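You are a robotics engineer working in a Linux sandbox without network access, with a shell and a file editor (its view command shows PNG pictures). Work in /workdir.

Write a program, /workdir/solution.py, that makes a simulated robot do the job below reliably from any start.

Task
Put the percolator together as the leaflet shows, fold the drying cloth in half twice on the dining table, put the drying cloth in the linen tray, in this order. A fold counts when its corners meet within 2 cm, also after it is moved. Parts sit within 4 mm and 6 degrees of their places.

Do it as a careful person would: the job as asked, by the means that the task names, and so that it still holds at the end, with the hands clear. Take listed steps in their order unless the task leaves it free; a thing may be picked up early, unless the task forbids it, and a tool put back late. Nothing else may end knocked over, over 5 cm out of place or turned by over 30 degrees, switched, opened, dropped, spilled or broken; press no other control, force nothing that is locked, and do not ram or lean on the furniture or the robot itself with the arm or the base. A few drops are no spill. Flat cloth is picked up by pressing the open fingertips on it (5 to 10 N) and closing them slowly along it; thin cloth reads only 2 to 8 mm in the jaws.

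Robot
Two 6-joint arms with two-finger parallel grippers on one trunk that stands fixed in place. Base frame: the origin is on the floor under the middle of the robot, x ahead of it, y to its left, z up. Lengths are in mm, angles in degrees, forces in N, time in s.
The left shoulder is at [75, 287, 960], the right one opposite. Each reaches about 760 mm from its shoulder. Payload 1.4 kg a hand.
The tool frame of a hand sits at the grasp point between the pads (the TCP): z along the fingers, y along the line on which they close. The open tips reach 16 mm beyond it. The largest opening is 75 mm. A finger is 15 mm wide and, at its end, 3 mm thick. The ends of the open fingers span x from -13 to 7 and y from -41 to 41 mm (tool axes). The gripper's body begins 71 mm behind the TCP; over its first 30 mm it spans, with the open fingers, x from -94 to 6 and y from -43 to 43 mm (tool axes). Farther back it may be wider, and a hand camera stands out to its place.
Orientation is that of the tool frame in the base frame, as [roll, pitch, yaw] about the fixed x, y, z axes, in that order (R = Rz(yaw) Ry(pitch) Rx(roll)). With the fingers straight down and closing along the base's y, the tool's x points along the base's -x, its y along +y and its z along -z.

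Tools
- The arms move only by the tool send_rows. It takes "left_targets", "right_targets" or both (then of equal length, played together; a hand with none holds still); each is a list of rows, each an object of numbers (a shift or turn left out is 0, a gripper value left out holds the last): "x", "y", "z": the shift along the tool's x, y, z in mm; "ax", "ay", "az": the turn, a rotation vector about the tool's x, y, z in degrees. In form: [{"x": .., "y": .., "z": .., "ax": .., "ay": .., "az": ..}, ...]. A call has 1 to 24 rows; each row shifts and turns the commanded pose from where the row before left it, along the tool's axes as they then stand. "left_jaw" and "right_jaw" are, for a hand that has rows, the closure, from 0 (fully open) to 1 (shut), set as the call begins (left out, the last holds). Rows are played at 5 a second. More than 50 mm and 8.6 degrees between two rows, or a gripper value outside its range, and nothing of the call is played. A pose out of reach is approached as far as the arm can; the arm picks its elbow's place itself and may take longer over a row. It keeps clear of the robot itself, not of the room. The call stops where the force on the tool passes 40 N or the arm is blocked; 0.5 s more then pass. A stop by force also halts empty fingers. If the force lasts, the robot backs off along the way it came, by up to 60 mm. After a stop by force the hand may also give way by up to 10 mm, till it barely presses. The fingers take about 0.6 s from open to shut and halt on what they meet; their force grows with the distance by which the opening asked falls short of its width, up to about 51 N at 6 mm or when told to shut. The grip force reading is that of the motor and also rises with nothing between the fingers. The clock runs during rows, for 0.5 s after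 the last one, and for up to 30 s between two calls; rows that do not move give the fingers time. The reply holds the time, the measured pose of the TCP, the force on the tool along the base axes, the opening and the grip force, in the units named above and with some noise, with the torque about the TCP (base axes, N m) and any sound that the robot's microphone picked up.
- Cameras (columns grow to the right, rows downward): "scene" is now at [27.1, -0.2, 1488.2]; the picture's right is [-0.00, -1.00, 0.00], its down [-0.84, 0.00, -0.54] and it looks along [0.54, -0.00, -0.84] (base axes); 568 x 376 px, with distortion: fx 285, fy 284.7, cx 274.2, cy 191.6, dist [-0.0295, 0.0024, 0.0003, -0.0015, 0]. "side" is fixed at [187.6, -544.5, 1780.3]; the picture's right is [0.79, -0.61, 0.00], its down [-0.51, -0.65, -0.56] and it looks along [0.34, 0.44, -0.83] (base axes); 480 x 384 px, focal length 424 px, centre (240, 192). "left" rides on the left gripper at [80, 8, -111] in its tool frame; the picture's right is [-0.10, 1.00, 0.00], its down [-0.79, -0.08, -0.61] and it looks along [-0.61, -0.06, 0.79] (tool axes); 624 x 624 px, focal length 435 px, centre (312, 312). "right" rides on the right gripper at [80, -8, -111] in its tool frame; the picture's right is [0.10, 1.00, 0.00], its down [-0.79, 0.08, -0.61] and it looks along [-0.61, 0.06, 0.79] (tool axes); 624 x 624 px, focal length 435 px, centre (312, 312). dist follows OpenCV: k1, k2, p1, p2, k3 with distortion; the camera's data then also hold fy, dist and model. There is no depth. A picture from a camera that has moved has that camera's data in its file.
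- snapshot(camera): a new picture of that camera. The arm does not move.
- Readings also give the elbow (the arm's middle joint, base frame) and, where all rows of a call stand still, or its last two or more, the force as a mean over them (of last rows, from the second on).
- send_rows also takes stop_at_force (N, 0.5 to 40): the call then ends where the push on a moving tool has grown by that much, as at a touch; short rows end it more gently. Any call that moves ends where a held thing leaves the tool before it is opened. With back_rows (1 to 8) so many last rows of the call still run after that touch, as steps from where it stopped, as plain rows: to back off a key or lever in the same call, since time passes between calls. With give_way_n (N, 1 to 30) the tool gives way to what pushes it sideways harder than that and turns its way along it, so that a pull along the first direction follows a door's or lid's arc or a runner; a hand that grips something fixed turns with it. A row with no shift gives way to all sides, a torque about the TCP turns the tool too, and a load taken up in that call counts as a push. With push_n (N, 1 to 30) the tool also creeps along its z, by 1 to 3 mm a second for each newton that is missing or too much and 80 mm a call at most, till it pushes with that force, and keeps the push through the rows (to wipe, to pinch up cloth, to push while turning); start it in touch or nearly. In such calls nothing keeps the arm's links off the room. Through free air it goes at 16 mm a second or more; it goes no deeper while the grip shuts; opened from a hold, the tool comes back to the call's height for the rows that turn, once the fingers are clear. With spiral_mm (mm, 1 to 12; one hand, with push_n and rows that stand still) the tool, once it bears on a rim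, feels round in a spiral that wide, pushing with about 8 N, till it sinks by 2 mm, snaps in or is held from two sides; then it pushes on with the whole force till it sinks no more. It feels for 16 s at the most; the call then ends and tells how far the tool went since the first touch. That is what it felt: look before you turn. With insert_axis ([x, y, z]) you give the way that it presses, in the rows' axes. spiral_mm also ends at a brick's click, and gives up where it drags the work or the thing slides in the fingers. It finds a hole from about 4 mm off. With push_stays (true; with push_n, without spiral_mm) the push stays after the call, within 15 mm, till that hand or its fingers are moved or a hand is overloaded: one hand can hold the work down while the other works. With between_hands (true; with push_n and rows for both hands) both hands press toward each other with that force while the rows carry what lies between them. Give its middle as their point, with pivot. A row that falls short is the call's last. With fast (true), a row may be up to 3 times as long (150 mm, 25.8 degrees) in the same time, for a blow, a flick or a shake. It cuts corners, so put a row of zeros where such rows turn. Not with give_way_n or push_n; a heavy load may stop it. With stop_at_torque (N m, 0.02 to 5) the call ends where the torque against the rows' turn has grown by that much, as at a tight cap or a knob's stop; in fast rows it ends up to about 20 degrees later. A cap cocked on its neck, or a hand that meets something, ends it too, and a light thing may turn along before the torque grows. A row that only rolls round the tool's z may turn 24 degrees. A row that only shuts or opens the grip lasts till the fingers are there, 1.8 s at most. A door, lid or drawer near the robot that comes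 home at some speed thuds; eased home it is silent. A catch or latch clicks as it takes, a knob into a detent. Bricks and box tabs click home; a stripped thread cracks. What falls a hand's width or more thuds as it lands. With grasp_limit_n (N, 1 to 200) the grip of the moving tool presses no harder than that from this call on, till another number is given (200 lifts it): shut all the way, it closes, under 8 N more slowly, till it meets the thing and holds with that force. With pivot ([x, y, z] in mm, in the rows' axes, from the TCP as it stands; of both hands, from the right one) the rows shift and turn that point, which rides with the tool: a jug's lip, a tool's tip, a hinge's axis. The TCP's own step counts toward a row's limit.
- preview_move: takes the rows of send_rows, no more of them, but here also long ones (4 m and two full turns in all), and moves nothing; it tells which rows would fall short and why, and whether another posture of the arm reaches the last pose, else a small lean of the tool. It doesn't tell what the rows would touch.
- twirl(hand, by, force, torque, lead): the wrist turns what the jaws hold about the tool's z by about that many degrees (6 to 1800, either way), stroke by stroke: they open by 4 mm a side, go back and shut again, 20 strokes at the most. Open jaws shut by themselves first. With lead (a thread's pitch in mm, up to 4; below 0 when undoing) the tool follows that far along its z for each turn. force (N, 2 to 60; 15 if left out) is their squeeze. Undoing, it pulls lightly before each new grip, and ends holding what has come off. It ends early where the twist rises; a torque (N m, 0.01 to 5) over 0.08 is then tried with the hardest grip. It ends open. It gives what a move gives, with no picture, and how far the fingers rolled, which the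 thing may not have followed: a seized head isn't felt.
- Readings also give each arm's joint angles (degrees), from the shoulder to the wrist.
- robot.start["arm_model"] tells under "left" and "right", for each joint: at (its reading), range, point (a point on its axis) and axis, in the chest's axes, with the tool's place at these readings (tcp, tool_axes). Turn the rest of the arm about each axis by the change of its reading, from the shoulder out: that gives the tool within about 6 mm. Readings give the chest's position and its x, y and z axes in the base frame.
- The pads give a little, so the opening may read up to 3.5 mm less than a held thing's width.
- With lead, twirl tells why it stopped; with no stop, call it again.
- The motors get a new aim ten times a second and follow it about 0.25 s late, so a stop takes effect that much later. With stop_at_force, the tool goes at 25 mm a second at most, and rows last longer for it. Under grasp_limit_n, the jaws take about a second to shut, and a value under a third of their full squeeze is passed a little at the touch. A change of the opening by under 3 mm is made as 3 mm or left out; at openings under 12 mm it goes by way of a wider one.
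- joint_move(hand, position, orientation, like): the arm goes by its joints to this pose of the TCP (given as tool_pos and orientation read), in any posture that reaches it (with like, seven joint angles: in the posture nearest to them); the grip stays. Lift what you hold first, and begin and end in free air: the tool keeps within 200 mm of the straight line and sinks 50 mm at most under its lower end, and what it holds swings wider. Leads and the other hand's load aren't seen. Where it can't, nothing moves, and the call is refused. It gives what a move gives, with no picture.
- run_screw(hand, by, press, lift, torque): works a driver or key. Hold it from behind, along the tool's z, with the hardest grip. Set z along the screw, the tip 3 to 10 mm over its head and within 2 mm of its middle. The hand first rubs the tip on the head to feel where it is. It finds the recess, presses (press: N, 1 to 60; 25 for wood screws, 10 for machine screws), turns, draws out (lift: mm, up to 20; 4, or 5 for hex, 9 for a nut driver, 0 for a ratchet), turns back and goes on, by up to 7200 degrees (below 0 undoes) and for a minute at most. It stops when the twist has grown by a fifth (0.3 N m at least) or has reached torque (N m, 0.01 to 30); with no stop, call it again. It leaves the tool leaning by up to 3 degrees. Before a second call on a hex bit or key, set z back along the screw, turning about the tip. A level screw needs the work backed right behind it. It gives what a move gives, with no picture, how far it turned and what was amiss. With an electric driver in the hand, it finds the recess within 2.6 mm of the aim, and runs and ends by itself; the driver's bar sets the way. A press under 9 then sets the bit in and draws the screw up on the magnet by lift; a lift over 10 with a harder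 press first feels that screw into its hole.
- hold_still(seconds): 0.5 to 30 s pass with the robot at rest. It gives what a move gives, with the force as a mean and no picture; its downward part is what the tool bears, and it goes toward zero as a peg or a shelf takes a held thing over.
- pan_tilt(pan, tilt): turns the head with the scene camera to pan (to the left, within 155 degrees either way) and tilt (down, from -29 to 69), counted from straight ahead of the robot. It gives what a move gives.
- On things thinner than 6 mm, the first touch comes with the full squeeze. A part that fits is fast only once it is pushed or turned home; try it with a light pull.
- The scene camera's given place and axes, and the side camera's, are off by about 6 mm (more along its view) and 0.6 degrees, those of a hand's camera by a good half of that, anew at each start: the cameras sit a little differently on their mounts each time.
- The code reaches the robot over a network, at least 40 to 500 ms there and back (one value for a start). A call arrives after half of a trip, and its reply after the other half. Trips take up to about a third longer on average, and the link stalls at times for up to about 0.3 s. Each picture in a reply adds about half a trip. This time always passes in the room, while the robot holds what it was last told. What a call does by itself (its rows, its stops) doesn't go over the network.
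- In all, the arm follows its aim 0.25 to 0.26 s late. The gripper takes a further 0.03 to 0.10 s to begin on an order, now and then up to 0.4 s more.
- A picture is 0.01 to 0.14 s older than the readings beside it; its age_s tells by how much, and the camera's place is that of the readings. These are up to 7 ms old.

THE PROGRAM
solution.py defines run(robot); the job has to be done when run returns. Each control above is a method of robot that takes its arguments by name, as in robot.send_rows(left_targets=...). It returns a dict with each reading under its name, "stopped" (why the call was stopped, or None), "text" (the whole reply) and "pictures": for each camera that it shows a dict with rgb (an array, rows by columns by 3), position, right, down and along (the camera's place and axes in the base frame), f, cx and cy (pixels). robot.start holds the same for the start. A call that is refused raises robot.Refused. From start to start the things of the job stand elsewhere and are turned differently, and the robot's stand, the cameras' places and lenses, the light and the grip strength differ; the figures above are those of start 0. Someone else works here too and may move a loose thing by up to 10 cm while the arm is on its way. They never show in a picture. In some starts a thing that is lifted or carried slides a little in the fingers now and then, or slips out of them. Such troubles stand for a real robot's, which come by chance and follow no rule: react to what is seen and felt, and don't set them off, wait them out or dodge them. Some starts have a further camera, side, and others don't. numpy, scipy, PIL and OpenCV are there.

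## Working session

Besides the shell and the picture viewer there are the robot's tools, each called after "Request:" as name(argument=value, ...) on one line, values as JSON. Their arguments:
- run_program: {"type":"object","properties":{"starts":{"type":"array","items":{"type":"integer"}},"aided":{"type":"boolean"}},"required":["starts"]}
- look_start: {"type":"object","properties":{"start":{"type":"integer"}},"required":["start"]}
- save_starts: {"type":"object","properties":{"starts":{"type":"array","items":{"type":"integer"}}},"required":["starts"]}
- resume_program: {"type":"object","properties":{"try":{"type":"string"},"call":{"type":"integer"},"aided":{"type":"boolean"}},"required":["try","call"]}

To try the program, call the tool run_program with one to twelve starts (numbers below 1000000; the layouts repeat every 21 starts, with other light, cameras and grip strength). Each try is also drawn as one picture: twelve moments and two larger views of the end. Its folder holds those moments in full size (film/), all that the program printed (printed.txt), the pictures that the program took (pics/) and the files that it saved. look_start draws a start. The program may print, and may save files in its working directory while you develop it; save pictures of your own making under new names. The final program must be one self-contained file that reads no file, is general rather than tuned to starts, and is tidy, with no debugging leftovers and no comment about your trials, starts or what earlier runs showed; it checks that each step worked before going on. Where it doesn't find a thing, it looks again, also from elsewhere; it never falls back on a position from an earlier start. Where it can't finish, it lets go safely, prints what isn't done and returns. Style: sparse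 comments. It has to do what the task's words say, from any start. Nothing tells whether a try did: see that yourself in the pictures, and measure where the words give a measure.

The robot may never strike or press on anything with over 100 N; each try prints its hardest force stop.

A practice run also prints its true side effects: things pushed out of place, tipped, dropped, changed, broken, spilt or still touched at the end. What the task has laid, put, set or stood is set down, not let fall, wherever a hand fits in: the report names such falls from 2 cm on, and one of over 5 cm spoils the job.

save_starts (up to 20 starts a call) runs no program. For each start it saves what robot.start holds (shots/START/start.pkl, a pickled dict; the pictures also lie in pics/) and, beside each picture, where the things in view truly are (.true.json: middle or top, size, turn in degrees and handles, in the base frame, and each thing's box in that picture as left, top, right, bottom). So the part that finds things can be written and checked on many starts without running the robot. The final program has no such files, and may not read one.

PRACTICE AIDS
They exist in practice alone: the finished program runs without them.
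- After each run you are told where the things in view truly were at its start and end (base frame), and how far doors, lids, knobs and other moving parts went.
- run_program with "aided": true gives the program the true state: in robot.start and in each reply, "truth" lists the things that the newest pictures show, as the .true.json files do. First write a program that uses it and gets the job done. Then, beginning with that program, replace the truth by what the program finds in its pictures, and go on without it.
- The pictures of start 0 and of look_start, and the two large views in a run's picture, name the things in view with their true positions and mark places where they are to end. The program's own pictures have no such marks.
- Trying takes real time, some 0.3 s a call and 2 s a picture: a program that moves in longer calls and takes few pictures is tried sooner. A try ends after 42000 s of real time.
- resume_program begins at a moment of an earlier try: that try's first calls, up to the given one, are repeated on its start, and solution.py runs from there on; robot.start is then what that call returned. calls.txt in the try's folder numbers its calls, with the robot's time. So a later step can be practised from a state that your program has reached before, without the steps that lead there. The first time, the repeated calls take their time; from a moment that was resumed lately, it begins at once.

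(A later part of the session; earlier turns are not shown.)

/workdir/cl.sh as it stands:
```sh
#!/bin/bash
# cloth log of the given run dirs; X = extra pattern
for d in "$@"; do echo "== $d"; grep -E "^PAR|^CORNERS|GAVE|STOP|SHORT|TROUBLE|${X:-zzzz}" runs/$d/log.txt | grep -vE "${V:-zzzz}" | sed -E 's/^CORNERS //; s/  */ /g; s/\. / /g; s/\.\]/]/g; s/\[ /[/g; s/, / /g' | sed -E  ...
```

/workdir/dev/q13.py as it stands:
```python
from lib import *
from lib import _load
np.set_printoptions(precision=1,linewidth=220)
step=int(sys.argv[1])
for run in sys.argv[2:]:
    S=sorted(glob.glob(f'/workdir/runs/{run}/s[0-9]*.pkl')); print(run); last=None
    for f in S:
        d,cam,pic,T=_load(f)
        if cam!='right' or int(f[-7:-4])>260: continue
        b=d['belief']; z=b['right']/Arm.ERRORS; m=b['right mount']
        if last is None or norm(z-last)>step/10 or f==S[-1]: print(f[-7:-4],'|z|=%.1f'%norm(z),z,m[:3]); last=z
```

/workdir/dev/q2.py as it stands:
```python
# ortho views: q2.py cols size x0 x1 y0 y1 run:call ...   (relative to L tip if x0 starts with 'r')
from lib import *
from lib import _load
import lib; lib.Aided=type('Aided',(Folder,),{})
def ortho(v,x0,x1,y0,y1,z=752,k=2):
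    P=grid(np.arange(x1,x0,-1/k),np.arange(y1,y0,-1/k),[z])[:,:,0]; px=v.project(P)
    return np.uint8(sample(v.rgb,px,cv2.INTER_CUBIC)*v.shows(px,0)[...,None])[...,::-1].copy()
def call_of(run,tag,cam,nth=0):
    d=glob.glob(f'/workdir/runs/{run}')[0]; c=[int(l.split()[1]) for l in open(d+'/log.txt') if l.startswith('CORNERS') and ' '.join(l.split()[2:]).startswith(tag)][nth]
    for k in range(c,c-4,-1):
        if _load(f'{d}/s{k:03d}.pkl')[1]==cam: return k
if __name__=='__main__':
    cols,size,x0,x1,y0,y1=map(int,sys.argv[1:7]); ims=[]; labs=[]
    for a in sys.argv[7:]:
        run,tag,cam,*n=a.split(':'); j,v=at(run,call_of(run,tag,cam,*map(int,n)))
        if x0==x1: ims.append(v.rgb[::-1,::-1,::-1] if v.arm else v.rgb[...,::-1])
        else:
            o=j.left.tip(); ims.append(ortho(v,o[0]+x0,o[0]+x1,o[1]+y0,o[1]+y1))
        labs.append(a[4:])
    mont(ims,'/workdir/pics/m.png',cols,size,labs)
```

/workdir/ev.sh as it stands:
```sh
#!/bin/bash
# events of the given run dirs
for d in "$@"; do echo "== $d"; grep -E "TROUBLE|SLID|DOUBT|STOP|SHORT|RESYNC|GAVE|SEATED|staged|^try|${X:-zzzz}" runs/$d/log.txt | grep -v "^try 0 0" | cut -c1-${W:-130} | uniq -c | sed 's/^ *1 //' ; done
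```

```bash
cd /workdir && ./ev.sh 103_start118 103_start120 103_start100 103_start101 103_start102 103_start103 | head -120
```

```text
== 103_start118
SEATED stem [ 0.53 -0.11  4.  ] [2.0, 0.0, 4.0] tilt 0
SEATED spring [-0.32 -0.24 55.  ] [0.0, 0.0, 55.0] tilt 0
SEATED cup [ 0.38 -0.64 75.02] [1.0, -1.0, 75.0] tilt 0
SEATED plate [  2.49  -0.63 115.02] [4.0, -1.0, 115.0] tilt 0
SEATED lid [  0.23  -0.7  108.01] [2.0, -1.0, 108.0] tilt 0
SEATED knob [ -0.67  -0.14 145.38] [2.0, -1.0, 145.0] tilt 0
== 103_start120
TROUBLE the pot is not where it was
SEATED stem [-2.25  0.14  4.  ] [-1.0, 0.0, 4.0] tilt 0
SEATED spring [-3.37 -0.65 54.99] [-2.0, -1.0, 55.0] tilt 0
SEATED cup [ 1.36  0.4  75.02] [3.0, 0.0, 75.0] tilt 0
SEATED plate [  1.34  -0.62 115.04] [3.0, -1.0, 115.0] tilt 0
SEATED lid [ -0.13   0.18 108.05] [1.0, 0.0, 108.0] tilt 0
SEATED knob [ -0.88   0.14 145.42] [1.0, 0.0, 145.0] tilt 0
STOP stopped in row 1 (right hand): the held thing left the tool; the commanded pose is now the measured one
== 103_start100
SEATED stem [-1.39 -0.71  4.  ] [0.0, 0.0, 4.0] tilt 0
SLID [3.56 0.   0.   0.   0.  ] [ 2.6  -0.23  5.01 -0.01 -0.02]
SEATED spring [-0.29 -0.61 54.98] [1.0, 0.0, 55.0] tilt 0
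SEATED cup [ 0.48 -0.88 75.01] [2.0, -1.0, 75.0] tilt 0
SEATED plate [  0.98  -1.32 115.06] [2.0, -1.0, 115.0] tilt 0
SLID [10.17  0.    0.    0.    0.  ] [11.48 -0.09  0.51  0.   -0.01]
try 1 0
try -1 0
SEATED lid [ -0.11   0.47 108.01] [2.0, 1.0, 108.0] tilt 0
SEATED knob [ -0.64  -0.1  145.4 ] [2.0, 0.0, 145.0] tilt 0
STOP stopped in row 2 (right hand): the held thing left the tool; the commanded pose is now the measured one
RESYNC [-0.18  1.48  8.76] [-1.08 -0.17 -0.19]
== 103_start101
SEATED stem [-0.19 -0.11  4.  ] [1.0, 0.0, 4.0] tilt 0
DOUBT spring 0.17
TROUBLE the spring is not where it was
SHORT right hand out of reach, approached as far as the arm can: row 1 (row 1: the arm can't take that pose from this posture; sho
DOUBT spring 0.42
SEATED spring [ 0.94  0.01 54.99] [1.0, 0.0, 55.0] tilt 0
SEATED cup [ 0.24 -0.06 74.99] [1.0, 0.0, 75.0] tilt 0
SLID [ 5.48 -0.22 -0.1   0.   -0.  ] [ 4.78 -0.24 -6.3   0.   -0.02]
SEATED plate [  1.66  -0.01 115.07] [3.0, 1.0, 115.0] tilt 0
DOUBT lid 0.12
TROUBLE the lid is not where it was
SHORT right hand out of reach, approached as far as the arm can: row 2 (row 2: the arm can't take that pose from this posture; sho
SEATED lid [  0.12  -0.28 108.03] [2.0, 0.0, 108.0] tilt 0
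SEATED knob [ -0.96  -2.2  145.34] [1.0, 0.0, 145.0] tilt 0
== 103_start102
DOUBT stem 0.05
TROUBLE the stem is not where it was
SEATED stem [-0.12  0.66  4.  ] [1.0, 0.0, 4.0] tilt 0
SEATED spring [-0.44  0.85 54.99] [1.0, 1.0, 55.0] tilt 0
SEATED cup [ 0.06  0.3  75.01] [1.0, 0.0, 75.0] tilt 0
SEATED plate [  0.12  -0.19 115.04] [1.0, 0.0, 115.0] tilt 0
SEATED lid [  0.68   0.05 108.04] [2.0, 0.0, 108.0] tilt 0
SEATED knob [ -0.14  -0.13 145.43] [1.0, 0.0, 145.0] tilt 0
STOP stopped in row 2 (right hand): the held thing left the tool; the commanded pose is now the measured one
TROUBLE the cloth has risen in two ridges
RESYNC [0.48 1.89 7.13] [-0.7  -0.55  0.13]
RESYNC [ 3.89 -1.23  6.14] [-1.04 -0.95  0.24]
TROUBLE the cloth has risen in two ridges
GAVE UP the cloth was not found lying flat
== 103_start103
TROUBLE the pot is not where it was
SEATED stem [ 2.53 -0.22  4.01] [4.0, 1.0, 4.0] tilt 0
SEATED spring [ 1.54 -0.97 54.99] [3.0, 0.0, 55.0] tilt 0
SEATED cup [ 1.98  0.   75.  ] [3.0, 1.0, 75.0] tilt 0
SEATED plate [  1.2   -1.02 115.  ] [3.0, 0.0, 115.0] tilt 0
SEATED lid [  0.22  -0.38 108.03] [2.0, 1.0, 108.0] tilt 0
SLID [ 6.63 -0.1  -0.81  0.01 -0.01] [ 7.16  0.53 -1.29 -0.03  0.02]
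SLID [ 7.16  0.53 -1.29 -0.03  0.02] [ 7.5   0.55 -1.76 -0.03 -0.  ]
SLID [ 7.5   0.55 -1.76 -0.03 -0.  ] [ 7.75  0.47 -2.02 -0.04 -0.  ]
SLID [ 7.75  0.47 -2.02 -0.04 -0.  ] [ 7.44  0.48 -1.69 -0.03 -0.  ]
SLID [ 7.44  0.48 -1.69 -0.03 -0.  ] [ 7.82  0.46 -1.97 -0.03  0.01]
SLID [ 7.82  0.46 -1.97 -0.03  0.01] [ 7.49  0.86 -1.73 -0.07  0.  ]
SLID [ 7.49  0.86 -1.73 -0.07  0.  ] [ 7.53  0.56 -1.69 -0.03  0.01]
try 1 0
SLID [ 7.53  0.56 -1.69 -0.03  0.01] [ 7.65  0.35 -1.89 -0.04 -0.  ]
SLID [ 7.65  0.35 -1.89 -0.04 -0.  ] [ 7.48  0.41 -1.59 -0.03  0.01]
SLID [ 7.48  0.41 -1.59 -0.03  0.01] [ 8.68  0.21 -2.6  -0.02  0.01]
SLID [ 8.68  0.21 -2.6  -0.02  0.01] [ 7.75  0.72 -1.95 -0.06  0.  ]
try -1 0
try 0 1
SLID [ 7.75  0.72 -1.95 -0.06  0.  ] [ 8.01  0.25 -2.08 -0.01  0.01]
SLID [ 8.01  0.25 -2.08 -0.01  0.01] [ 7.56  0.37 -1.64 -0.02  0.02]
SLID [ 7.56  0.37 -1.64 -0.02  0.02] [ 7.33  0.12 -1.12 -0.02  0.07]
SEATED knob [ -0.67   0.07 145.37] [2.0, 1.0, 145.0] tilt 0
STOP stopped in row 1 (right hand): the held thing left the tool; the commanded pose is now the measured one
TROUBLE the cloth has risen in two ridges
RESYNC [ 0.3   3.59 -6.85] [-1.29 -0.32 -0.1 ]
RESYNC [-0.35  2.49  6.66] [-0.79 -0.16 -0.24]
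STOP stopped in row 2 (right hand): the held thing left the tool; the commanded pose is now the measured one
TROUBLE the cloth has risen in two ridges
RESYNC [-1.31  1.35  7.19] [-0.77 -0.4  -0.3 ]
RESYNC [-1.28  3.39  6.19] [-1.36 -0.39  0.05]
TROUBLE the cloth has risen in two ridges
TROUBLE the cloth is not where it was
GAVE UP the cloth is not where it was
```

```bash
cd /workdir && for d in 102 103 120 100 101 118; do echo == $d; grep -E -A9 "^pressed" runs/103_start$d/log.txt | grep -v "^   t" | cut -c1-230 | sed -E 's/  +/ /g' | head -8;  grep -E "^ridge|^pinch " runs/103_start$d/log.txt; done
```

```text
== 102
pressed [-5.24 3.94 -3.98] [0. 0.9 7.7] tilt 1.2 [-0.97 -0.08 -0.41] [-0.4 1.1 11.5] tilt 0.4
 closing [-3.91 3.85 -4.16] [0.1 0.3 7.4] tilt 1.0 [-1.27 -1.33 -0.3 ] [-0.3 1.2 12.2] tilt 0.4
 closing [-1.35 3.03 -4.24] [1.1 0. 7.6] tilt 0.3 [-1.66 -1.57 -0.32] [-0.5 0.5 12.3] tilt 0.4
STOP stopped in row 2 (right hand): the held thing left the tool; the commanded pose is now the measured one
 closing [ 2.52 -0.67 -1.17] [-0.1 0.7 -0.3] tilt -0.4 [-1.03 -1.88 3.32] [ 1.3 0.4 -0.5] tilt 0.2
pinched [ 0.54 0.07 -1.99] 2.0 [-0.61 -2.03 2.63] 2.0
--
pressed [-1.25 2.28 -3.6 ] [-1.2 0. 11.1] tilt 0.6 [ 0.57 1.2 -0.23] [ 0.4 -0.4 12.3] tilt 0.4
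pinch left 156.0 0.0 0.0 44.61 0.0
pinch right 156.0 0.0 0.0 14.14 0.0
ridge 209.54 -0.07
pinch left 156.0 0.0 0.0 44.72 0.0
pinch right 156.0 0.0 0.0 15.51 0.0
ridge 205.28 -0.43
== 103
pressed [-0.34 1.92 -1.86] [ 0.3 0.7 11.7] tilt 0.2 [-0.9 1.06 -1.07] [ 1.7 -0.1 11.8] tilt 0.1
 closing [-0.64 1.36 -1.95] [-0.4 0.3 12.8] tilt 0.2 [-3.03 1.08 -1.14] [ 0.8 0.6 10.1] tilt 0.3
 closing [-0.25 0.71 -1.81] [ 0.5 0.3 11.8] tilt 0.2 [-3.45 0.32 -0.84] [-0.4 0.7 10.8] tilt 0.3
STOP stopped in row 1 (right hand): the held thing left the tool; the commanded pose is now the measured one
 closing [ 2.14 -4.17 2.24] [ 0.6 -0.8 1. ] tilt -0.1 [-2.5 -1.95 2.64] [ 0.1 0.2 -0.1] tilt 0.1
pinched [ 1.1 -1.72 0.16] 2.0 [-2.97 0.01 2.05] 2.0
--
pressed [-1.42 3.02 -0.12] [-1.1 1.5 12.6] tilt 0.2 [-0.39 2.21 -0.93] [-1.5 -0.3 11.2] tilt 0.5
pinch left 156.0 0.0 -10.0 23.46 5.0
pinch right 156.0 0.0 0.0 13.43 0.0
ridge 209.07 -10.13
pinch left 156.0 0.0 -15.0 14.64 7.5
pinch right 156.0 0.0 0.0 12.75 0.0
ridge 211.16 -14.86
pinch left 156.0 -5.0 -5.0 32.89 18.5
pinch right 148.0 0.0 0.0 14.4 2.4
ridge 193.48 -4.71
pinch left 156.0 0.0 -15.0 14.38 7.5
pinch right 156.0 0.0 0.0 24.68 0.0
== 120
pressed [-2.16 1.78 -3. ] [0. 0.1 9.1] tilt 0.3 [-0.4 0.96 -1.37] [-0.1 -0.2 11.4] tilt 0.5
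 closing [-1.87 1.61 -3. ] [-1. 0.5 9.9] tilt 0.3 [-2.83 -0.24 -1.11] [-0.7 -0.1 11.2] tilt 0.7
 closing [-1.65 0.51 -3.16] [-0.1 -0.2 8.9] tilt 0.2 [-2.74 -0.15 -1.11] [ 0. -0.3 11.4] tilt 0.7
STOP stopped in row 1 (right hand): the held thing left the tool; the commanded pose is now the measured one
 closing [ 2.26 -2.78 0.7 ] [ 0.1 -0.2 -0.3] tilt -0.4 [-3.31 -2.06 1.95] [-1.4 -0.2 0.4] tilt 1.2
pinched [ 0.14 -0.74 -0.63] 2.0 [-2.74 -0.88 1. ] 2.0
pinch left 156.0 0.0 0.0 42.21 0.0
pinch right 156.0 0.0 -5.0 13.25 2.5
ridge 232.51 -0.35
== 100
pressed [-0.36 0.09 -2.88] [-1.1 1.1 12.3] tilt 0.7 [-0.73 0.17 -0.17] [ 0.5 2. 10.5] tilt 0.6
 closing [ 1.25 -0.18 -3. ] [-1. 1.5 10. ] tilt 0.3 [-1.43 -0.63 -0.31] [-0.6 1. 11.2] tilt 0.8
 closing [ 1.69 -1.26 -3.01] [ 0.1 1.8 10.9] tilt 0.2 [-1.52 -0.99 -0.19] [ 0.1 0.9 11.4] tilt 0.8
STOP stopped in row 2 (right hand): the held thing left the tool; the commanded pose is now the measured one
 closing [ 5.41 -3.51 1.03] [-0.5 0.5 0.2] tilt -0.2 [-0.83 -3.58 4.71] [1. 0.6 0.1] tilt 0.6
pinched [ 4.2 -2.85 -0.36] 1.9 [-1.06 -1.84 3.34] 1.9
pinch left 156.0 0.0 0.0 35.54 0.0
pinch right 148.0 0.0 -10.0 16.2 7.4
ridge 231.25 -0.68
== 101
pressed [-1.56 2.02 -3.27] [-0.9 0.2 9.2] tilt 0.6 [-0.69 3.02 -1.88] [-0.6 -0.1 9.9] tilt 0.3
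 closing [-0.71 1.63 -3.22] [0.6 0.1 8.6] tilt 0.3 [-0.71 2.55 -1.93] [-0.5 -0.7 9.9] tilt 0.3
 closing [ 1.15 1.37 -3.33] [ 0.7 -0.5 9.5] tilt -0.0 [-0.61 2.67 -1.84] [ 0.2 0.7 10.5] tilt 0.1
 closing [ 1.2 1.15 -3.34] [1.5 0.1 9.4] tilt -0.2 [-0.85 2.65 -1.79] [ 0.8 0.9 10.9] tilt 0.3
pinched [ 0.51 0.76 -3.44] 2.0 [-0.95 2.33 -2.35] 2.0
CORNERS 250 pinched spread 470 O [ 603. -172. 1.] rel [[-236, -9, 0], [-8, 402, 0], [-247, 393, 0]] 43 [-239, -9, 0] L [478. 187. -4.] 2.0 R [ 482. -117. -2.] 2.0
pinch left 156.0 0.0 0.0 37.92 0.0
pinch right 148.0 0.0 -5.0 16.64 4.9
ridge 227.19 -0.06
== 118
pressed [ 1.33 1.92 -1.5 ] [-0.5 0.5 11. ] tilt 0.4 [0.47 1.04 0.75] [-0.5 1.6 11. ] tilt 0.3
 closing [ 1.32 1.48 -1.49] [ 0.1 0.7 11.6] tilt 0.4 [-1.96 -0.09 0.74] [ 1.4 0.5 11.5] tilt 0.9
 closing [ 0.78 0.37 -1.41] [-0.7 0.5 12.6] tilt 0.5 [-1.92 0.03 0.73] [-0.6 -0.9 11.3] tilt 0.8
 closing [ 1.3 0.19 -1.41] [-1.1 0.8 12.9] tilt 0.7 [-0.07 -0.14 0.76] [-0.1 0.9 12.7] tilt 0.3
pinched [ 1.79 -1.3 -1.26] 2.2 [ 0.18 -3.02 1.78] 2.2
CORNERS 233 pinched spread 470 O [ 530. -282. 1.] rel [[-220, -3, 0], [39, 389, 0], [-198, 399, 0]] 43 [-237, 10, 0] L [448. 69. -2.] 2.2 R [ 438. -243. 2.] 2.2
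pinch left 156.0 0.0 -10.0 25.57 5.0
pinch right 156.0 0.0 -10.0 19.98 5.0
ridge 224.82 -10.35
```

```bash
cd /workdir && for d in runs/099_* runs/100_*; do echo == $d; grep -E "^PAR|^STOP|^ridge|^pinched|pinched spread|strip spread|^pinch " $d/log.txt | cut -c1-150 | sed -E 's/  +/ /g'; done
```

```text
== runs/099_start66
PAR 3 {}
pinch left 156.0 0.0 0.0 50.0 0.0
pinch right 156.0 0.0 -5.0 17.57 2.5
pinched [ 1.62 0.67 -2.14] 2.1 [ 1.46 -0.58 1.17] 3.1
CORNERS 47 pinched spread 471 O [ 521. -119. 1.] rel [[-234, 1, 0], [16, 400, 0], [-223, 404, 0]] 43 [-239, 4, 0] L [418. 241. -2.] 2.1 R [411. -7
CORNERS 57 strip spread 409 O [ 461. -100. 3.] rel [[-6, -9, -2], [5, 400, 0], [1, 393, -2]] 43 [-4, -7, -2] L [347. 254. 8.] 2.1 R [ 254. -311. 
== runs/099_start69
PAR 6 {}
pinch left 156.0 0.0 0.0 39.93 0.0
pinch right 156.0 0.0 -10.0 12.38 5.0
pinched [ 0.98 1.73 -3.62] 2.0 [-2.05 -0.29 1.83] 2.0
CORNERS 45 pinched spread 472 O [ 583. -168. 1.] rel [[-236, 1, 0], [15, 401, 0], [-224, 403, 0]] 43 [-239, 2, 0] L [475. 195. -3.] 2.0 R [ 469. -
CORNERS 55 strip spread 405 O [ 502. -119. 3.] rel [[-3, -8, -2], [3, 397, 0], [1, 394, -2]] 43 [-2, -3, -2] L [382. 236. 7.] 2.0 R [ 256. -331. 
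== runs/099_start73
PAR 10 {'back': 10}
pinch left 156.0 0.0 0.0 50.0 0.0
pinch right 156.0 0.0 -10.0 16.14 5.0
pinched [ 0.1 1.2 -2.56] 2.2 [-0.44 1.12 0.47] 2.2
CORNERS 50 pinched spread 472 O [537. -92. 1.] rel [[-237, -8, 0], [-1, 401, 0], [-240, 394, 0]] 43 [-239, -7, 0] L [418. 265. -2.] 2.2 R [418. -47
CORNERS 60 strip spread 407 O [469. -59. 3.] rel [[-1, -7, -2], [-5, 400, 0], [-7, 395, -2]] 43 [-2, -5, -2] L [346. 297. 8.] 2.2 R [ 254. -263. 
STOP stopped in row 2 (left hand): the held thing left the tool; the commanded pose is now the measured one
== runs/099_start76
PAR 13 {'back': 10}
pinch left 156.0 -5.0 0.0 43.28 4.0
pinch right 156.0 0.0 -10.0 19.78 5.0
pinched [-5.26 -1.12 -1.36] 2.5 [-0.31 -0.45 1.33] 2.2
CORNERS 59 pinched spread 466 O [ 545. -287. 1.] rel [[-241, 1, 0], [-3, 402, 0], [-203, 403, 0]] 43 [-200, 1, 0] L [439. 66. -1.] 2.5 R [ 429. -
CORNERS 69 strip spread 406 O [ 473. -246. 2.] rel [[-7, -5, -1], [-48, 399, 0], [-56, 394, -1]] 43 [-8, -5, -1] L [349. 95. 10.] 2.5 R [ 253. -4
== runs/099_start79
PAR 16 {'back': 10}
pinch left 156.0 0.0 0.0 39.72 0.0
pinch right 156.0 0.0 -10.0 14.16 5.0
pinched [-0.33 0.42 -3.07] 2.1 [ 0.04 -0.22 -0.19] 2.1
CORNERS 51 pinched spread 472 O [ 636. -209. 1.] rel [[-235, -25, 0], [-32, 401, 0], [-269, 376, 0]] 43 [-237, -25, 0] L [486. 134. -3.] 2.1 R [ 5
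CORNERS 61 strip spread 402 O [ 497. -175. 3.] rel [[-2, -6, -2], [-6, 396, 0], [-13, 395, -2]] 43 [-7, -1, -2] L [372. 178. 8.] 2.1 R [ 255. -38
== runs/099_start82
PAR 19 {}
pinch left 156.0 -5.0 0.0 42.35 4.0
pinch right 156.0 0.0 0.0 12.44 0.0
pinched [ 0.94 0.37 -2.41] 2.0 [ 0.37 0.41 -0.5 ] 2.0
CORNERS 44 pinched spread 470 O [ 574. -271. 1.] rel [[-236, -10, 0], [-11, 403, 0], [-248, 391, 0]] 43 [-237, -12, 0] L [447. 82. -2.] 2.0 R [ 4
CORNERS 54 strip spread 409 O [ 517. -236. 3.] rel [[-7, -9, -2], [-6, 400, 0], [-5, 392, -2]] 43 [1, -8, -2] L [394. 116. 8.] 2.0 R [ 252. -449.
== runs/100_start104
PAR 20 {'fake': 1, 'down': [[0, 30, 13], [12, 15, 12], [22, 4, 11], [34, 0, 11], [46, 0, 11], [58, 0, 11]]}
pinch left 156.0 0.0 0.0 35.45 0.0
pinch right 156.0 0.0 0.0 16.84 0.0
STOP stopped in row 1 (right hand): the held thing left the tool; the commanded pose is now the measured one
pinched [ 1.02 -0.51 -1.11] 2.1 [-0.29 -0.88 2.43] 2.1
CORNERS 47 pinched spread 472 O [ 592. -220. 1.] rel [[-243, 1, 0], [8, 401, 0], [-233, 402, 0]] 43 [-241, 1, 0] L [481. 138. -1.] 2.1 R [ 473. -1
ridge 234.39 -0.63
CORNERS 58 strip spread 406 O [ 505. -216. 3.] rel [[-1, -7, -2], [2, 399, 0], [-1, 394, -2]] 43 [-3, -5, -2] L [386. 136. 6.] 2.1 R [ 253. -431.
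== runs/100_start88
PAR 4 {'fake': 1}
pinch left 156.0 0.0 0.0 33.93 0.0
pinch right 156.0 0.0 0.0 18.1 0.0
STOP stopped in row 1 (right hand): the held thing left the tool; the commanded pose is now the measured one
pinched [ 0.72 -0.51 -0.8 ] 2.2 [-1.38 -0.7 2.71] 2.2
CORNERS 52 pinched spread 475 O [ 574. -156. 1.] rel [[-242, -6, 0], [2, 401, 0], [-243, 397, 0]] 43 [-245, -4, 0] L [454. 196. -1.] 2.2 R [ 453. 
ridge 231.74 0.33
CORNERS 63 strip spread 406 O [ 476. -159. 3.] rel [[-2, -8, -2], [-10, 398, 0], [-10, 394, -2]] 43 [0, -4, -2] L [348. 190. 6.] 2.2 R [ 255. -37
== runs/100_start93
PAR 9 {'fake': 1, 'down': [[0, 30, 13], [12, 15, 12], [22, 4, 11], [34, 0, 11], [46, 0, 11], [58, 0, 11]]}
pinch left 156.0 0.0 0.0 29.36 0.0
pinch right 156.0 0.0 -10.0 13.21 5.0
STOP stopped in row 1 (right hand): the held thing left the tool; the commanded pose is now the measured one
pinched [-0.15 -0.73 -0.86] 2.0 [0.09 0.87 4.11] 2.0
CORNERS 43 pinched spread 473 O [ 543. -166. 1.] rel [[-242, 14, 0], [30, 401, 0], [-208, 416, 0]] 43 [-238, 15, 0] L [451. 197. -1.] 2.0 R [ 428.
ridge 233.27 -0.57
CORNERS 54 strip spread 393 O [ 469. -110. 3.] rel [[-1, -9, -2], [-6, 382, 34], [-11, 381, 27]] 43 [-5, -1, -7] L [346. 242. 5.] 2.0 R [ 254. -3
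STOP stopped in row 2 (left hand): the held thing left the tool; the commanded pose is now the measured one
== runs/100_start94
PAR 10 {'fake': 1}
pinch left 156.0 0.0 0.0 50.0 0.0
pinch right 156.0 0.0 -10.0 16.57 5.0
pinched [ 2.12 -0.57 -2.11] 2.1 [-1.5 0.56 -0.4 ] 2.1
CORNERS 47 pinched spread 471 O [540. -84. 1.] rel [[-237, -7, 0], [-4, 402, 0], [-243, 394, 0]] 43 [-239, -8, 0] L [417. 268. -2.] 2.1 R [421. -42
ridge 223.52 -0.18
CORNERS 58 strip spread 405 O [470. -54. 3.] rel [[-2, -5, -2], [-6, 400, 0], [-11, 397, -2]] 43 [-5, -3, -2] L [345. 298. 8.] 2.1 R [ 254. -256. 
== runs/100_start97
PAR 13 {'fake': 1, 'down': [[0, 30, 13], [12, 15, 12], [22, 4, 11], [34, 0, 11], [46, 0, 11], [58, 0, 11]]}
pinch left 156.0 0.0 -10.0 25.57 5.0
pinch right 156.0 0.0 -10.0 20.89 5.0
STOP stopped in row 2 (right hand): the held thing left the tool; the commanded pose is now the measured one
pinched [-0.82 1.66 0.39] 2.0 [-0.93 -2.5 3.89] 2.0
CORNERS 64 pinched spread 474 O [ 548. -293. 1.] rel [[-242, 6, 0], [18, 402, 0], [-223, 408, 0]] 43 [-241, 6, 0] L [445. 71. 0.] 2.0 R [ 433. -
ridge 227.83 -9.48
CORNERS 75 strip spread 406 O [ 473. -248. 4.] rel [[-2, -8, -3], [-9, 398, -1], [-14, 393, -3]] 43 [-5, -5, -2] L [345. 105. 7.] 2.0 R [ 252. -4
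== runs/100_start99
PAR 15 {'fake': 1}
pinch left 156.0 0.0 0.0 37.98 0.0
pinch right 148.0 0.0 0.0 14.28 2.4
STOP stopped in row 2 (right hand): the held thing left the tool; the commanded pose is now the measured one
pinched [ 1.69 -1.26 0.06] 2.2 [0.5 0.12 0.78] 2.2
CORNERS 64 pinched spread 471 O [ 573. -258. 1.] rel [[-242, -2, 0], [1, 402, 0], [-237, 400, 0]] 43 [-238, -2, 0] L [439. 92. -0.] 2.2 R [ 445. 
ridge 230.74 -0.82
CORNERS 75 strip spread 405 O [ 462. -243. 3.] rel [[-3, -8, -2], [10, 397, 0], [10, 394, -2]] 43 [0, -3, -2] L [345. 111. 3.] 2.2 R [ 254. -448.
```

```bash
cd /workdir && W=170 X="^ridge|^cloth |^  cloth" ./cl.sh 103_start102 103_start103 | head -60
```

```text
== 103_start102
PAR 18 {}
TROUBLE the stem is not where it was
cloth 3305 464.61993408203125 -8.563446044921875 398.6658935546875 255.0944061279297 0.72 [451.47 -13.13 -0.05]
 cloth left 0.99 0.0 [451.38 -13.97] -2.96
 cloth left 0.94 0.0 [449.82 -14.46] -2.71
 cloth right 0.97 0.0 [450.17 -13.55] -2.71
 cloth left 0.95 0.0 [448.57 -13.06] -2.6
 cloth right 0.99 0.0 [448.68 -12.64] -2.56
STOP stopped in row 2 (right hand): the held thing left the tool; the commanded pose is now the measured one
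239 pinched spread 473 O [564 -218 1] rel [[-243 5 0] [15 402 0] [-226 407 0]] 43 [-241 5 0]
ridge 209.54 -0.07
TROUBLE the cloth has risen in two ridges
cloth 2848 465.14581298828125 -10.865570068359375 397.95166015625 242.2500457763672 0.13 [465.15 -10.87 -0.04]
 cloth left 0.97 0.0 [445.03 -11.51] -4.15
 cloth left 0.54 0.0 [446.07 -12.58] -4.43
 cloth right 0.53 0.0 [445.69 -12.09] -4.61
 cloth left 0.51 0.0 [445.52 -12.13] -4.61
 cloth right 0.57 0.0 [445.49 -11.64] -4.62
272 pinched spread 459 O [547 -218 1] rel [[-186 5 0] [49 399 0] [-194 407 0]] 43 [-243 8 0]
ridge 205.28 -0.43
TROUBLE the cloth has risen in two ridges
cloth 2766 457.44287109375 -14.195098876953125 399.51959228515625 232.95875549316406 0.28 [457.44 -14.2 -0.04]
cloth 2553 461.13372802734375 -17.357376098632812 391.5768127441406 227.74179077148438 0.37 [461.13 -17.36 -0.05]
cloth 3158 458.638427734375 -16.027679443359375 399.2297058105469 233.26333618164062 0.34 [458.64 -16.03 -0.05]
cloth 2999 454.23712158203125 -13.488876342773438 400.5162353515625 231.8708953857422 0.3 [454.24 -13.49 -0.04]
cloth 2746 457.2335510253906 -14.382171630859375 398.3438415527344 233.4370880126953 0.34 [457.23 -14.38 -0.04]
GAVE UP the cloth was not found lying flat
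== 103_start103
PAR 19 {}
TROUBLE the pot is not where it was
cloth 2871 463.97052001953125 -74.32174682617188 256.2330627441406 402.1352844238281 0.61 [450.91 -81.27 0.01]
 cloth left 1.0 0.0 [450.88 -80.95] 0.88
 cloth left 1.0 0.0 [451.09 -81.13] 0.92
 cloth right 0.96 0.0 [451.59 -80.2 ] 0.95
 cloth left 1.0 0.0 [451.81 -80.02] 0.93
 cloth right 0.99 0.0 [451.9 -79.55] 0.96
STOP stopped in row 1 (right hand): the held thing left the tool; the commanded pose is now the measured one
358 pinched spread 473 O [575 -278 1] rel [[-243 -10 0] [-10 402 0] [-248 393 0]] 43 [-238 -9 0]
ridge 209.07 -10.13
TROUBLE the cloth has risen in two ridges
cloth 2605 458.91046142578125 -74.84051513671875 249.8275909423828 395.5384826660156 0.32 [458.91 -74.84 0.04]
 cloth left 1.0 0.0 [444.63 -79.59] 3.01
 cloth left 0.48 0.0 [444.63 -79.59] 3.01
 cloth right 0.56 0.0 [445.81 -78.77] 3.02
 cloth left 0.51 0.0 [446.34 -79.27] 2.86
 cloth right 0.75 0.0 [446.46 -78.97] 2.89
STOP stopped in row 2 (right hand): the held thing left the tool; the commanded pose is now the measured one
394 pinched spread 471 O [592 -265 1] rel [[-242 -18 0] [-25 400 0] [-264 382 0]] 43 [-239 -18 0]
ridge 211.16 -14.86
TROUBLE the cloth has risen in two ridges
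cloth 2536 457.9229431152344 -75.295654296875 246.4973602294922 396.7518615722656 0.31 [457.92 -75.3 0.04]
 cloth left 1.0 0.0 [442.83 -79.68] 4.23
 cloth left 0.48 0.0 [442.83 -79.68] 4.23
 cloth right 0.54 0.0 [443.71 -79.08] 4.15
 cloth left 0.46 0.0 [443.71 -79.08] 4.15
 cloth right 0.76 0.0 [443.82 -78.98] 4.14
430 pinched spread 462 O [593 -253 1] rel [[-241 -31 0] [-60 394 0] [-250 370 0]] 43 [-190 -24 0]
ridge 193.48 -4.71
TROUBLE the cloth has risen in two ridges
```

```bash
cd /workdir/dev && cat q5.py; python3 q5.py 3 420 103_start102:pinched:left 103_start103:pinched:left 103_start101:pinched:left 103_start102:pinched:right 103_start103:pinched:right 103_start101:pinched:right
```

```text
# q5.py cols size run:tag:cam ... ; scene pictures are cropped round the left tip
from q2 import *
cols,size=map(int,sys.argv[1:3]); ims=[]; labs=[]
for a in sys.argv[3:]:
    run,tag,cam,*n=a.split(':'); j,v=at(run,call_of(run,tag,cam,*map(int,n)))
    if v.arm: im=v.rgb[::-1,::-1,::-1]
    else:
        P=(np.mean(j.T['cloth']['own_corners'],0)+j.left.tip())/2; c=v.project(P); h=170*v.f/norm(P-v.pose()[0])
        im=sample(v.rgb,c+grid(np.linspace(-h,h,size),np.linspace(-h,h,size))[...,::-1],cv2.INTER_CUBIC)[...,::-1].copy()
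    ims.append(im); labs.append(a[4:])
mont(ims,'/workdir/pics/m.png',cols,size,labs)
```

View /workdir/pics/m.png

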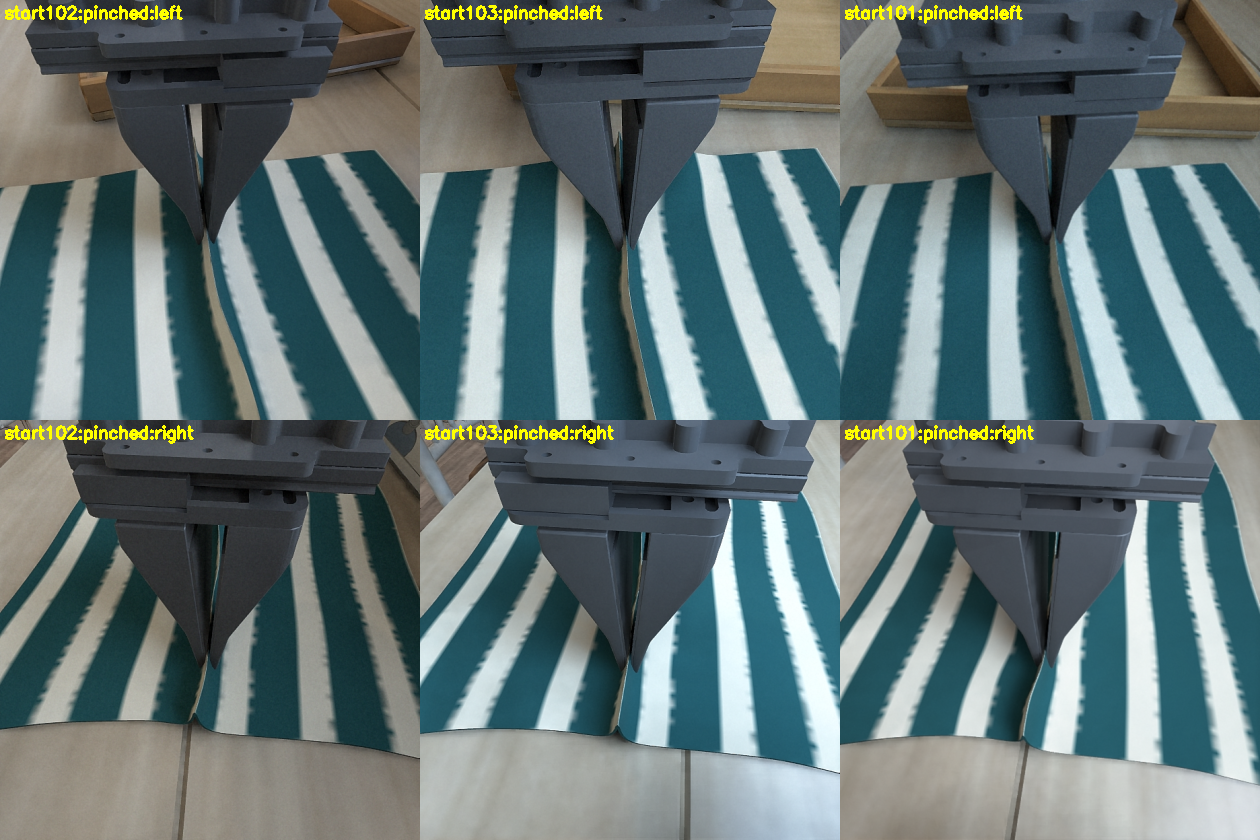

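```bash
cd /workdir/dev && python3 q13.py 8 103_start90 103_start114 2>&1 | cut -c1-220 | head -50; grep -v "^   t \|^route" ../runs/103_start90/log.txt | head -60 | cut -c1-170
```

```text
103_start90
010 |z|=0.0 [0. 0. 0. 0. 0. 0. 0. 0. 0. 0. 0. 0. 0. 0. 0. 0. 0. 0. 0. 0. 0. 0. 0. 0.] [0. 0. 0.]
019 |z|=4.0 [-1.3 -0.1 -0.8 -2.6 -0.8  0.8 -0.3 -0.4 -0.2 -0.  -0.  -0.1 -0.3 -0.4 -0.  -0.   1.2 -1.6 -0.2  1.2 -0.1  0.1  0.1  0.1] [ 4.3  1.2 -4. ]
022 |z|=4.2 [-1.9 -0.4 -0.5 -2.9 -1.7 -0.2  0.7 -0.2 -0.2 -0.  -0.  -0.5 -0.2 -0.4 -0.2 -0.   0.1 -0.5  0.3 -0.2 -0.7  0.4 -0.2 -0.1] [ 4.4  1.2 -4. ]
024 |z|=4.4 [-1.7 -0.5 -0.6 -2.9 -1.2 -0.1  1.6 -0.3 -0.8 -0.  -0.  -0.6 -0.2 -0.4 -0.1 -0.  -0.  -0.3  0.4  0.8 -1.   0.6 -0.1 -0.2] [ 4.4  1.2 -4. ]
036 |z|=4.3 [-1.6 -0.4 -0.5 -3.  -1.3  0.   1.3  0.  -0.6  0.   0.  -0.6 -0.2 -0.4  0.4  0.  -0.1 -0.5  0.5  0.5 -0.8  0.8 -0.1 -0.4] [ 4.5  1.2 -4.1]
052 |z|=4.4 [-1.6 -0.3 -0.2 -3.2 -1.4  0.   1.2  0.4 -0.3  0.1  0.  -0.4 -0.1 -0.5  0.4  0.  -0.1 -0.5  0.7  0.2 -0.8  0.9  0.2 -0.5] [ 4.6  1.2 -4.1]
066 |z|=4.8 [-1.6  0.  -0.  -3.5 -1.5  0.   0.8  1.4 -0.2  0.2  0.   0.  -0.  -0.5  0.7  0.2 -0.1 -0.5  1.1  0.1 -0.7  0.2  0.4 -0.8] [ 4.7  1.2 -4.1]
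080 |z|=5.0 [-1.7  0.3  0.3 -3.7 -1.5  0.   0.6  1.4  0.1 -0.   0.   0.4  0.1 -0.5  0.2  0.2 -0.  -0.5  1.4  0.1 -0.7  0.2  0.2 -0.7] [ 4.7  1.2 -4.2]
090 |z|=5.3 [-1.6  0.5  0.6 -3.9 -1.5  0.1  0.6  1.4  0.4 -0.1  0.   0.6  0.2 -0.6  0.1  0.2 -0.1 -0.6  1.6  0.1 -0.7  0.5 -0.3 -0.5] [ 4.6  1.2 -4.1]
113 |z|=5.3 [-1.7  0.3  1.  -4.  -1.5  0.   0.6  1.   0.6 -0.1  0.   0.3  0.4 -0.6  0.1  0.1 -0.1 -0.5  1.6  0.1 -0.8  0.6  0.1 -0.5] [ 4.6  1.2 -4.2]
143 |z|=5.6 [-1.7  0.1  1.7 -4.  -1.5  0.1  0.6  0.3  0.7 -0.2 -0.   0.1  0.7 -0.6  0.2 -0.  -0.  -0.5  1.6  0.  -0.8  0.9  0.3 -0.4] [ 4.7  1.2 -4.2]
209 |z|=5.7 [-1.7 -0.2  1.9 -4.1 -1.5  0.1  0.7  0.1  0.9 -0.2  0.  -0.2  0.8 -0.6  0.2  0.  -0.1 -0.6  1.6  0.1 -0.7  1.   0.3 -0.6] [ 4.7  1.2 -4.2]
103_start114
010 |z|=0.0 [0. 0. 0. 0. 0. 0. 0. 0. 0. 0. 0. 0. 0. 0. 0. 0. 0. 0. 0. 0. 0. 0. 0. 0.] [0. 0. 0.]
019 |z|=2.4 [ 0.3  0.   0.2  1.  -1.6 -1.1  0.   0.1  0.1 -0.   0.   0.   0.1  0.1 -0.   0.  -0.3 -0.2  0.2  0.8  0.1  0.  -0.1 -0.1] [-2.1  3.9  2.3]
023 |z|=2.8 [-0.1  0.   0.1  1.  -1.6 -1.8  0.1  0.   0.   0.1 -0.   0.   0.   0.1  0.4 -0.  -0.4  0.1  0.5  0.3  0.3 -0.2 -0.1 -0.1] [-2.1  3.9  2.3]
026 |z|=3.2 [ 0.2  0.4  0.4  1.1 -2.  -1.7  0.2  0.2  0.1  0.1 -0.   0.5  0.2  0.2  0.6 -0.  -0.3  0.1  0.1 -0.3 -0.6 -0.1 -0.4 -0.2] [-2.1  3.9  2.3]
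043 |z|=3.3 [ 0.2  0.5  0.8  1.  -2.  -1.8  0.4  0.5  0.   0.  -0.   0.7  0.3  0.1  0.4 -0.  -0.2  0.2  0.2 -0.1 -0.8 -0.1  0.2 -0.4] [-2.   3.9  2.3]
051 |z|=3.7 [ 0.   0.8  0.8  1.  -2.  -1.8  0.6  0.6  0.2 -0.  -0.   1.   0.3  0.1 -0.1 -0.  -0.2  0.2  0.1 -0.3 -1.3 -0.   0.6 -0.2] [-2.   4.   2.3]
074 |z|=4.1 [ 0.   0.7  0.5  1.  -2.  -1.8  1.   0.9 -0.1  0.   0.   0.9  0.2  0.1  0.   0.1 -0.2  0.2 -0.1 -0.2 -1.3  1.5  0.8 -0.7] [-2.   4.   2.2]
078 |z|=4.2 [-0.1  0.7  0.5  1.  -2.1 -1.8  1.   1.1  0.2 -0.4 -0.   1.   0.2  0.1 -0.5 -0.1 -0.2  0.2 -0.1 -0.3 -1.4  1.2  0.7 -1. ] [-2.1  3.9  2.3]
095 |z|=4.5 [-0.1  0.6  0.4  1.  -2.2 -1.8  0.9  1.5  0.1 -0.4 -0.   0.8  0.2  0.1 -0.6 -0.3 -0.1  0.2 -0.2 -0.4 -1.4  0.8  0.8 -1.6] [-2.   4.   2.2]
110 |z|=4.9 [-0.1  0.5  0.2  1.  -2.2 -1.8  0.9  1.7 -0.1 -0.4 -0.   0.7  0.1  0.1 -0.6 -0.3 -0.2  0.1 -0.2 -0.5 -1.3  0.8  1.5 -2.2] [-2.   4.   2.1]
117 |z|=4.8 [-0.   0.7  0.1  1.1 -2.2 -1.8  0.9  1.4  0.   0.4 -0.   0.9  0.   0.2 -0.6 -0.5 -0.2  0.1 -0.4 -0.5 -1.3  1.1  1.2 -2.1] [-2.   3.9  2.1]
135 |z|=4.5 [ 0.1  0.6  0.3  1.1 -2.2 -1.7  1.   1.  -0.   0.8 -0.   0.7  0.1  0.2 -0.5 -0.5 -0.3  0.1 -0.4 -0.5 -1.3  1.6  0.7 -1.6] [-2.   3.9  2.1]
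152 |z|=4.8 [ 0.2  0.4  0.3  1.1 -2.1 -1.7  1.   1.2 -0.1  0.7 -0.   0.6  0.1  0.2 -0.3 -0.6 -0.2  0.  -0.5 -0.5 -1.3  1.6  0.8 -2.3] [-1.9  3.9  2. ]
159 |z|=4.6 [ 0.1  0.4  0.6  1.1 -2.1 -1.7  1.1  0.2 -0.1  0.6 -0.1  0.6  0.3  0.2 -0.4 -0.7 -0.2  0.1 -0.5 -0.5 -1.3  1.2  0.9 -2.2] [-1.9  3.9  2.1]
167 |z|=4.8 [ 0.   0.5  0.9  1.  -2.1 -1.7  1.  -0.3  0.3  0.6 -0.1  0.6  0.4  0.1 -0.3 -0.7 -0.2  0.1 -0.5 -0.5 -1.2  1.5  0.9 -2.3] [-1.9  3.9  2.1]
171 |z|=4.9 [-0.1  0.7  0.9  1.  -2.1 -1.7  0.9 -0.6  0.9  0.5 -0.1  0.9  0.4  0.1 -0.2 -0.8 -0.3  0.1 -0.5 -0.4 -1.2  1.8  0.6 -2.3] [-1.9  3.9  2.2]
181 |z|=5.1 [-0.3  0.8  0.9  0.9 -2.1 -1.8  0.7 -0.9  1.5  0.3 -0.1  1.1  0.4  0.1 -0.  -0.8 -0.3  0.2 -0.5 -0.4 -1.1  2.   0.3 -2.2] [-1.9  3.8  2.3]
209 |z|=5.2 [-0.4  1.2  0.9  0.9 -2.1 -1.8  0.8 -0.9  1.5  0.3 -0.1  1.6  0.4  0.1  0.1 -0.8 -0.3  0.2 -0.4 -0.3 -1.3  1.8  0.1 -1.9] [-2.   3.8  2.3]
247 |z|=5.5 [-0.5  1.5  1.   0.9 -2.  -1.8  0.8 -1.   1.5  0.2 -0.1  2.1  0.4  0.1  0.2 -0.8 -0.3  0.2 -0.5 -0.3 -1.6  1.8 -0.1 -1.8] [-2.   3.8  2.4]
PAR 6 {}
calibrate left {'fingers': 0.9595535} [-1.97  2.56  1.05 -0.   -0.    0.  ]
calibrate left {'fingers': 0.96116316} [-2.05  2.36  1.22 -0.   -0.    0.  ]
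calibrate left {'fingers': 0.96540815} [-2.13  2.34  1.33 -0.   -0.    0.  ]
calibrate right {'fingers': 0.9208436} [ 4.85  1.47 -4.16  0.    0.   -0.  ]
calibrate right {'fingers': 0.8787944} [ 4.63  1.09 -4.06 -0.    0.   -0.  ]
calibrate right {'fingers': 0.9452771} [ 4.36  1.19 -4.01 -0.    0.01 -0.  ]
leaflet [684. -54. 750.] 4 0.89
tray [574. 382. 750.] -6 0.79
tray fit {'tray': 0.5883906} [563.66 379.67  -0.1 ] 
    candidate pot [ 522. -248.] 0.83 0.77
    candidate pot [ 466. -228.] 0.49 0.36
    candidate pot [ 666. -388.] 0.38 0.28
    candidate pot [ 402. -428.] 0.37 0.21
found pot scene [ 521.08 -248.89  750.  ]
    candidate lid [ 674. -396.] 0.77 0.88
found lid scene [ 679.13 -398.17  750.  ]
    candidate cup [ 402. -408.] 0.65 0.63
    candidate cup [ 534. -416.] 0.46 0.38
    candidate cup [ 574. -508.] 0.37 0.28
    candidate cup [ 490. -508.] 0.37 0.27
found cup scene [ 402.94 -407.92  750.  ]
    candidate stem [ 538. -420.] 0.62 0.83
    candidate stem [382. 188.] 0.42 0.37
    candidate stem [ 374. -136.] 0.34 0.3
    candidate stem [390. 108.] 0.32 0.37
found stem scene [ 543.64 -423.25  750.01]
    candidate knob [ 346. -316.] 0.7 1.0
found knob scene [ 347.37 -316.45  750.  ]
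    candidate spring [ 294. -480.] 0.66 0.37
    candidate spring [ 526. -344.] 0.56 0.89
    candidate spring [ 286. -500.] 0.46 0.38
    candidate spring [ 274. -592.] 0.43 0.33
found spring scene [ 526.83 -345.33  750.  ]
  v15 scene 
    candidate pot [ 486. -240.] 0.59 0.77
found pot right [ 505.76 -232.24  750.  ]
    candidate lid [ 642. -376.] 0.76 0.89
found lid right [ 655.23 -383.02  750.  ]
    candidate spring [ 506. -324.] 0.76 0.81
found spring right [ 508.24 -325.64  750.  ]
  v17 right pot:1.00 lid:1.00 spring:1.00 stem:0.90
    candidate cup [ 390. -396.] 0.74 0.81
found cup right [ 398.91 -399.04  750.  ]
    candidate plate [ 370. -220.] 0.62 0.91
found plate right [ 364.67 -219.95  750.  ]
    candidate knob [ 350. -312.] 0.66 0.84
found knob right [ 344.71 -313.27  750.  ]
  v19 right pot:0.89 lid:0.84 stem:0.97 spring:0.91 cup:1.00 plate:1.00 knob:1.00
leaflet [687. -51. 750.] 4 0.89
tray [574. 385. 750.] -6 0.81
tray fit {'tray': 0.6103986} [574.56 384.99  -0.1 ] 
KEEP stem call 19
plan 25.0 0.0 3.75
  v22 right pot:0.95 lid:0.94 stem:0.97
  v24 right lid:0.90 stem:0.99 spring:0.81
  v26 right lid:0.91 stem:0.97 spring:0.73
miss [ 0.08 -0.17  0.85]
width 9.1 23.9
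  v30 right pot:0.92 stem:0.90
```

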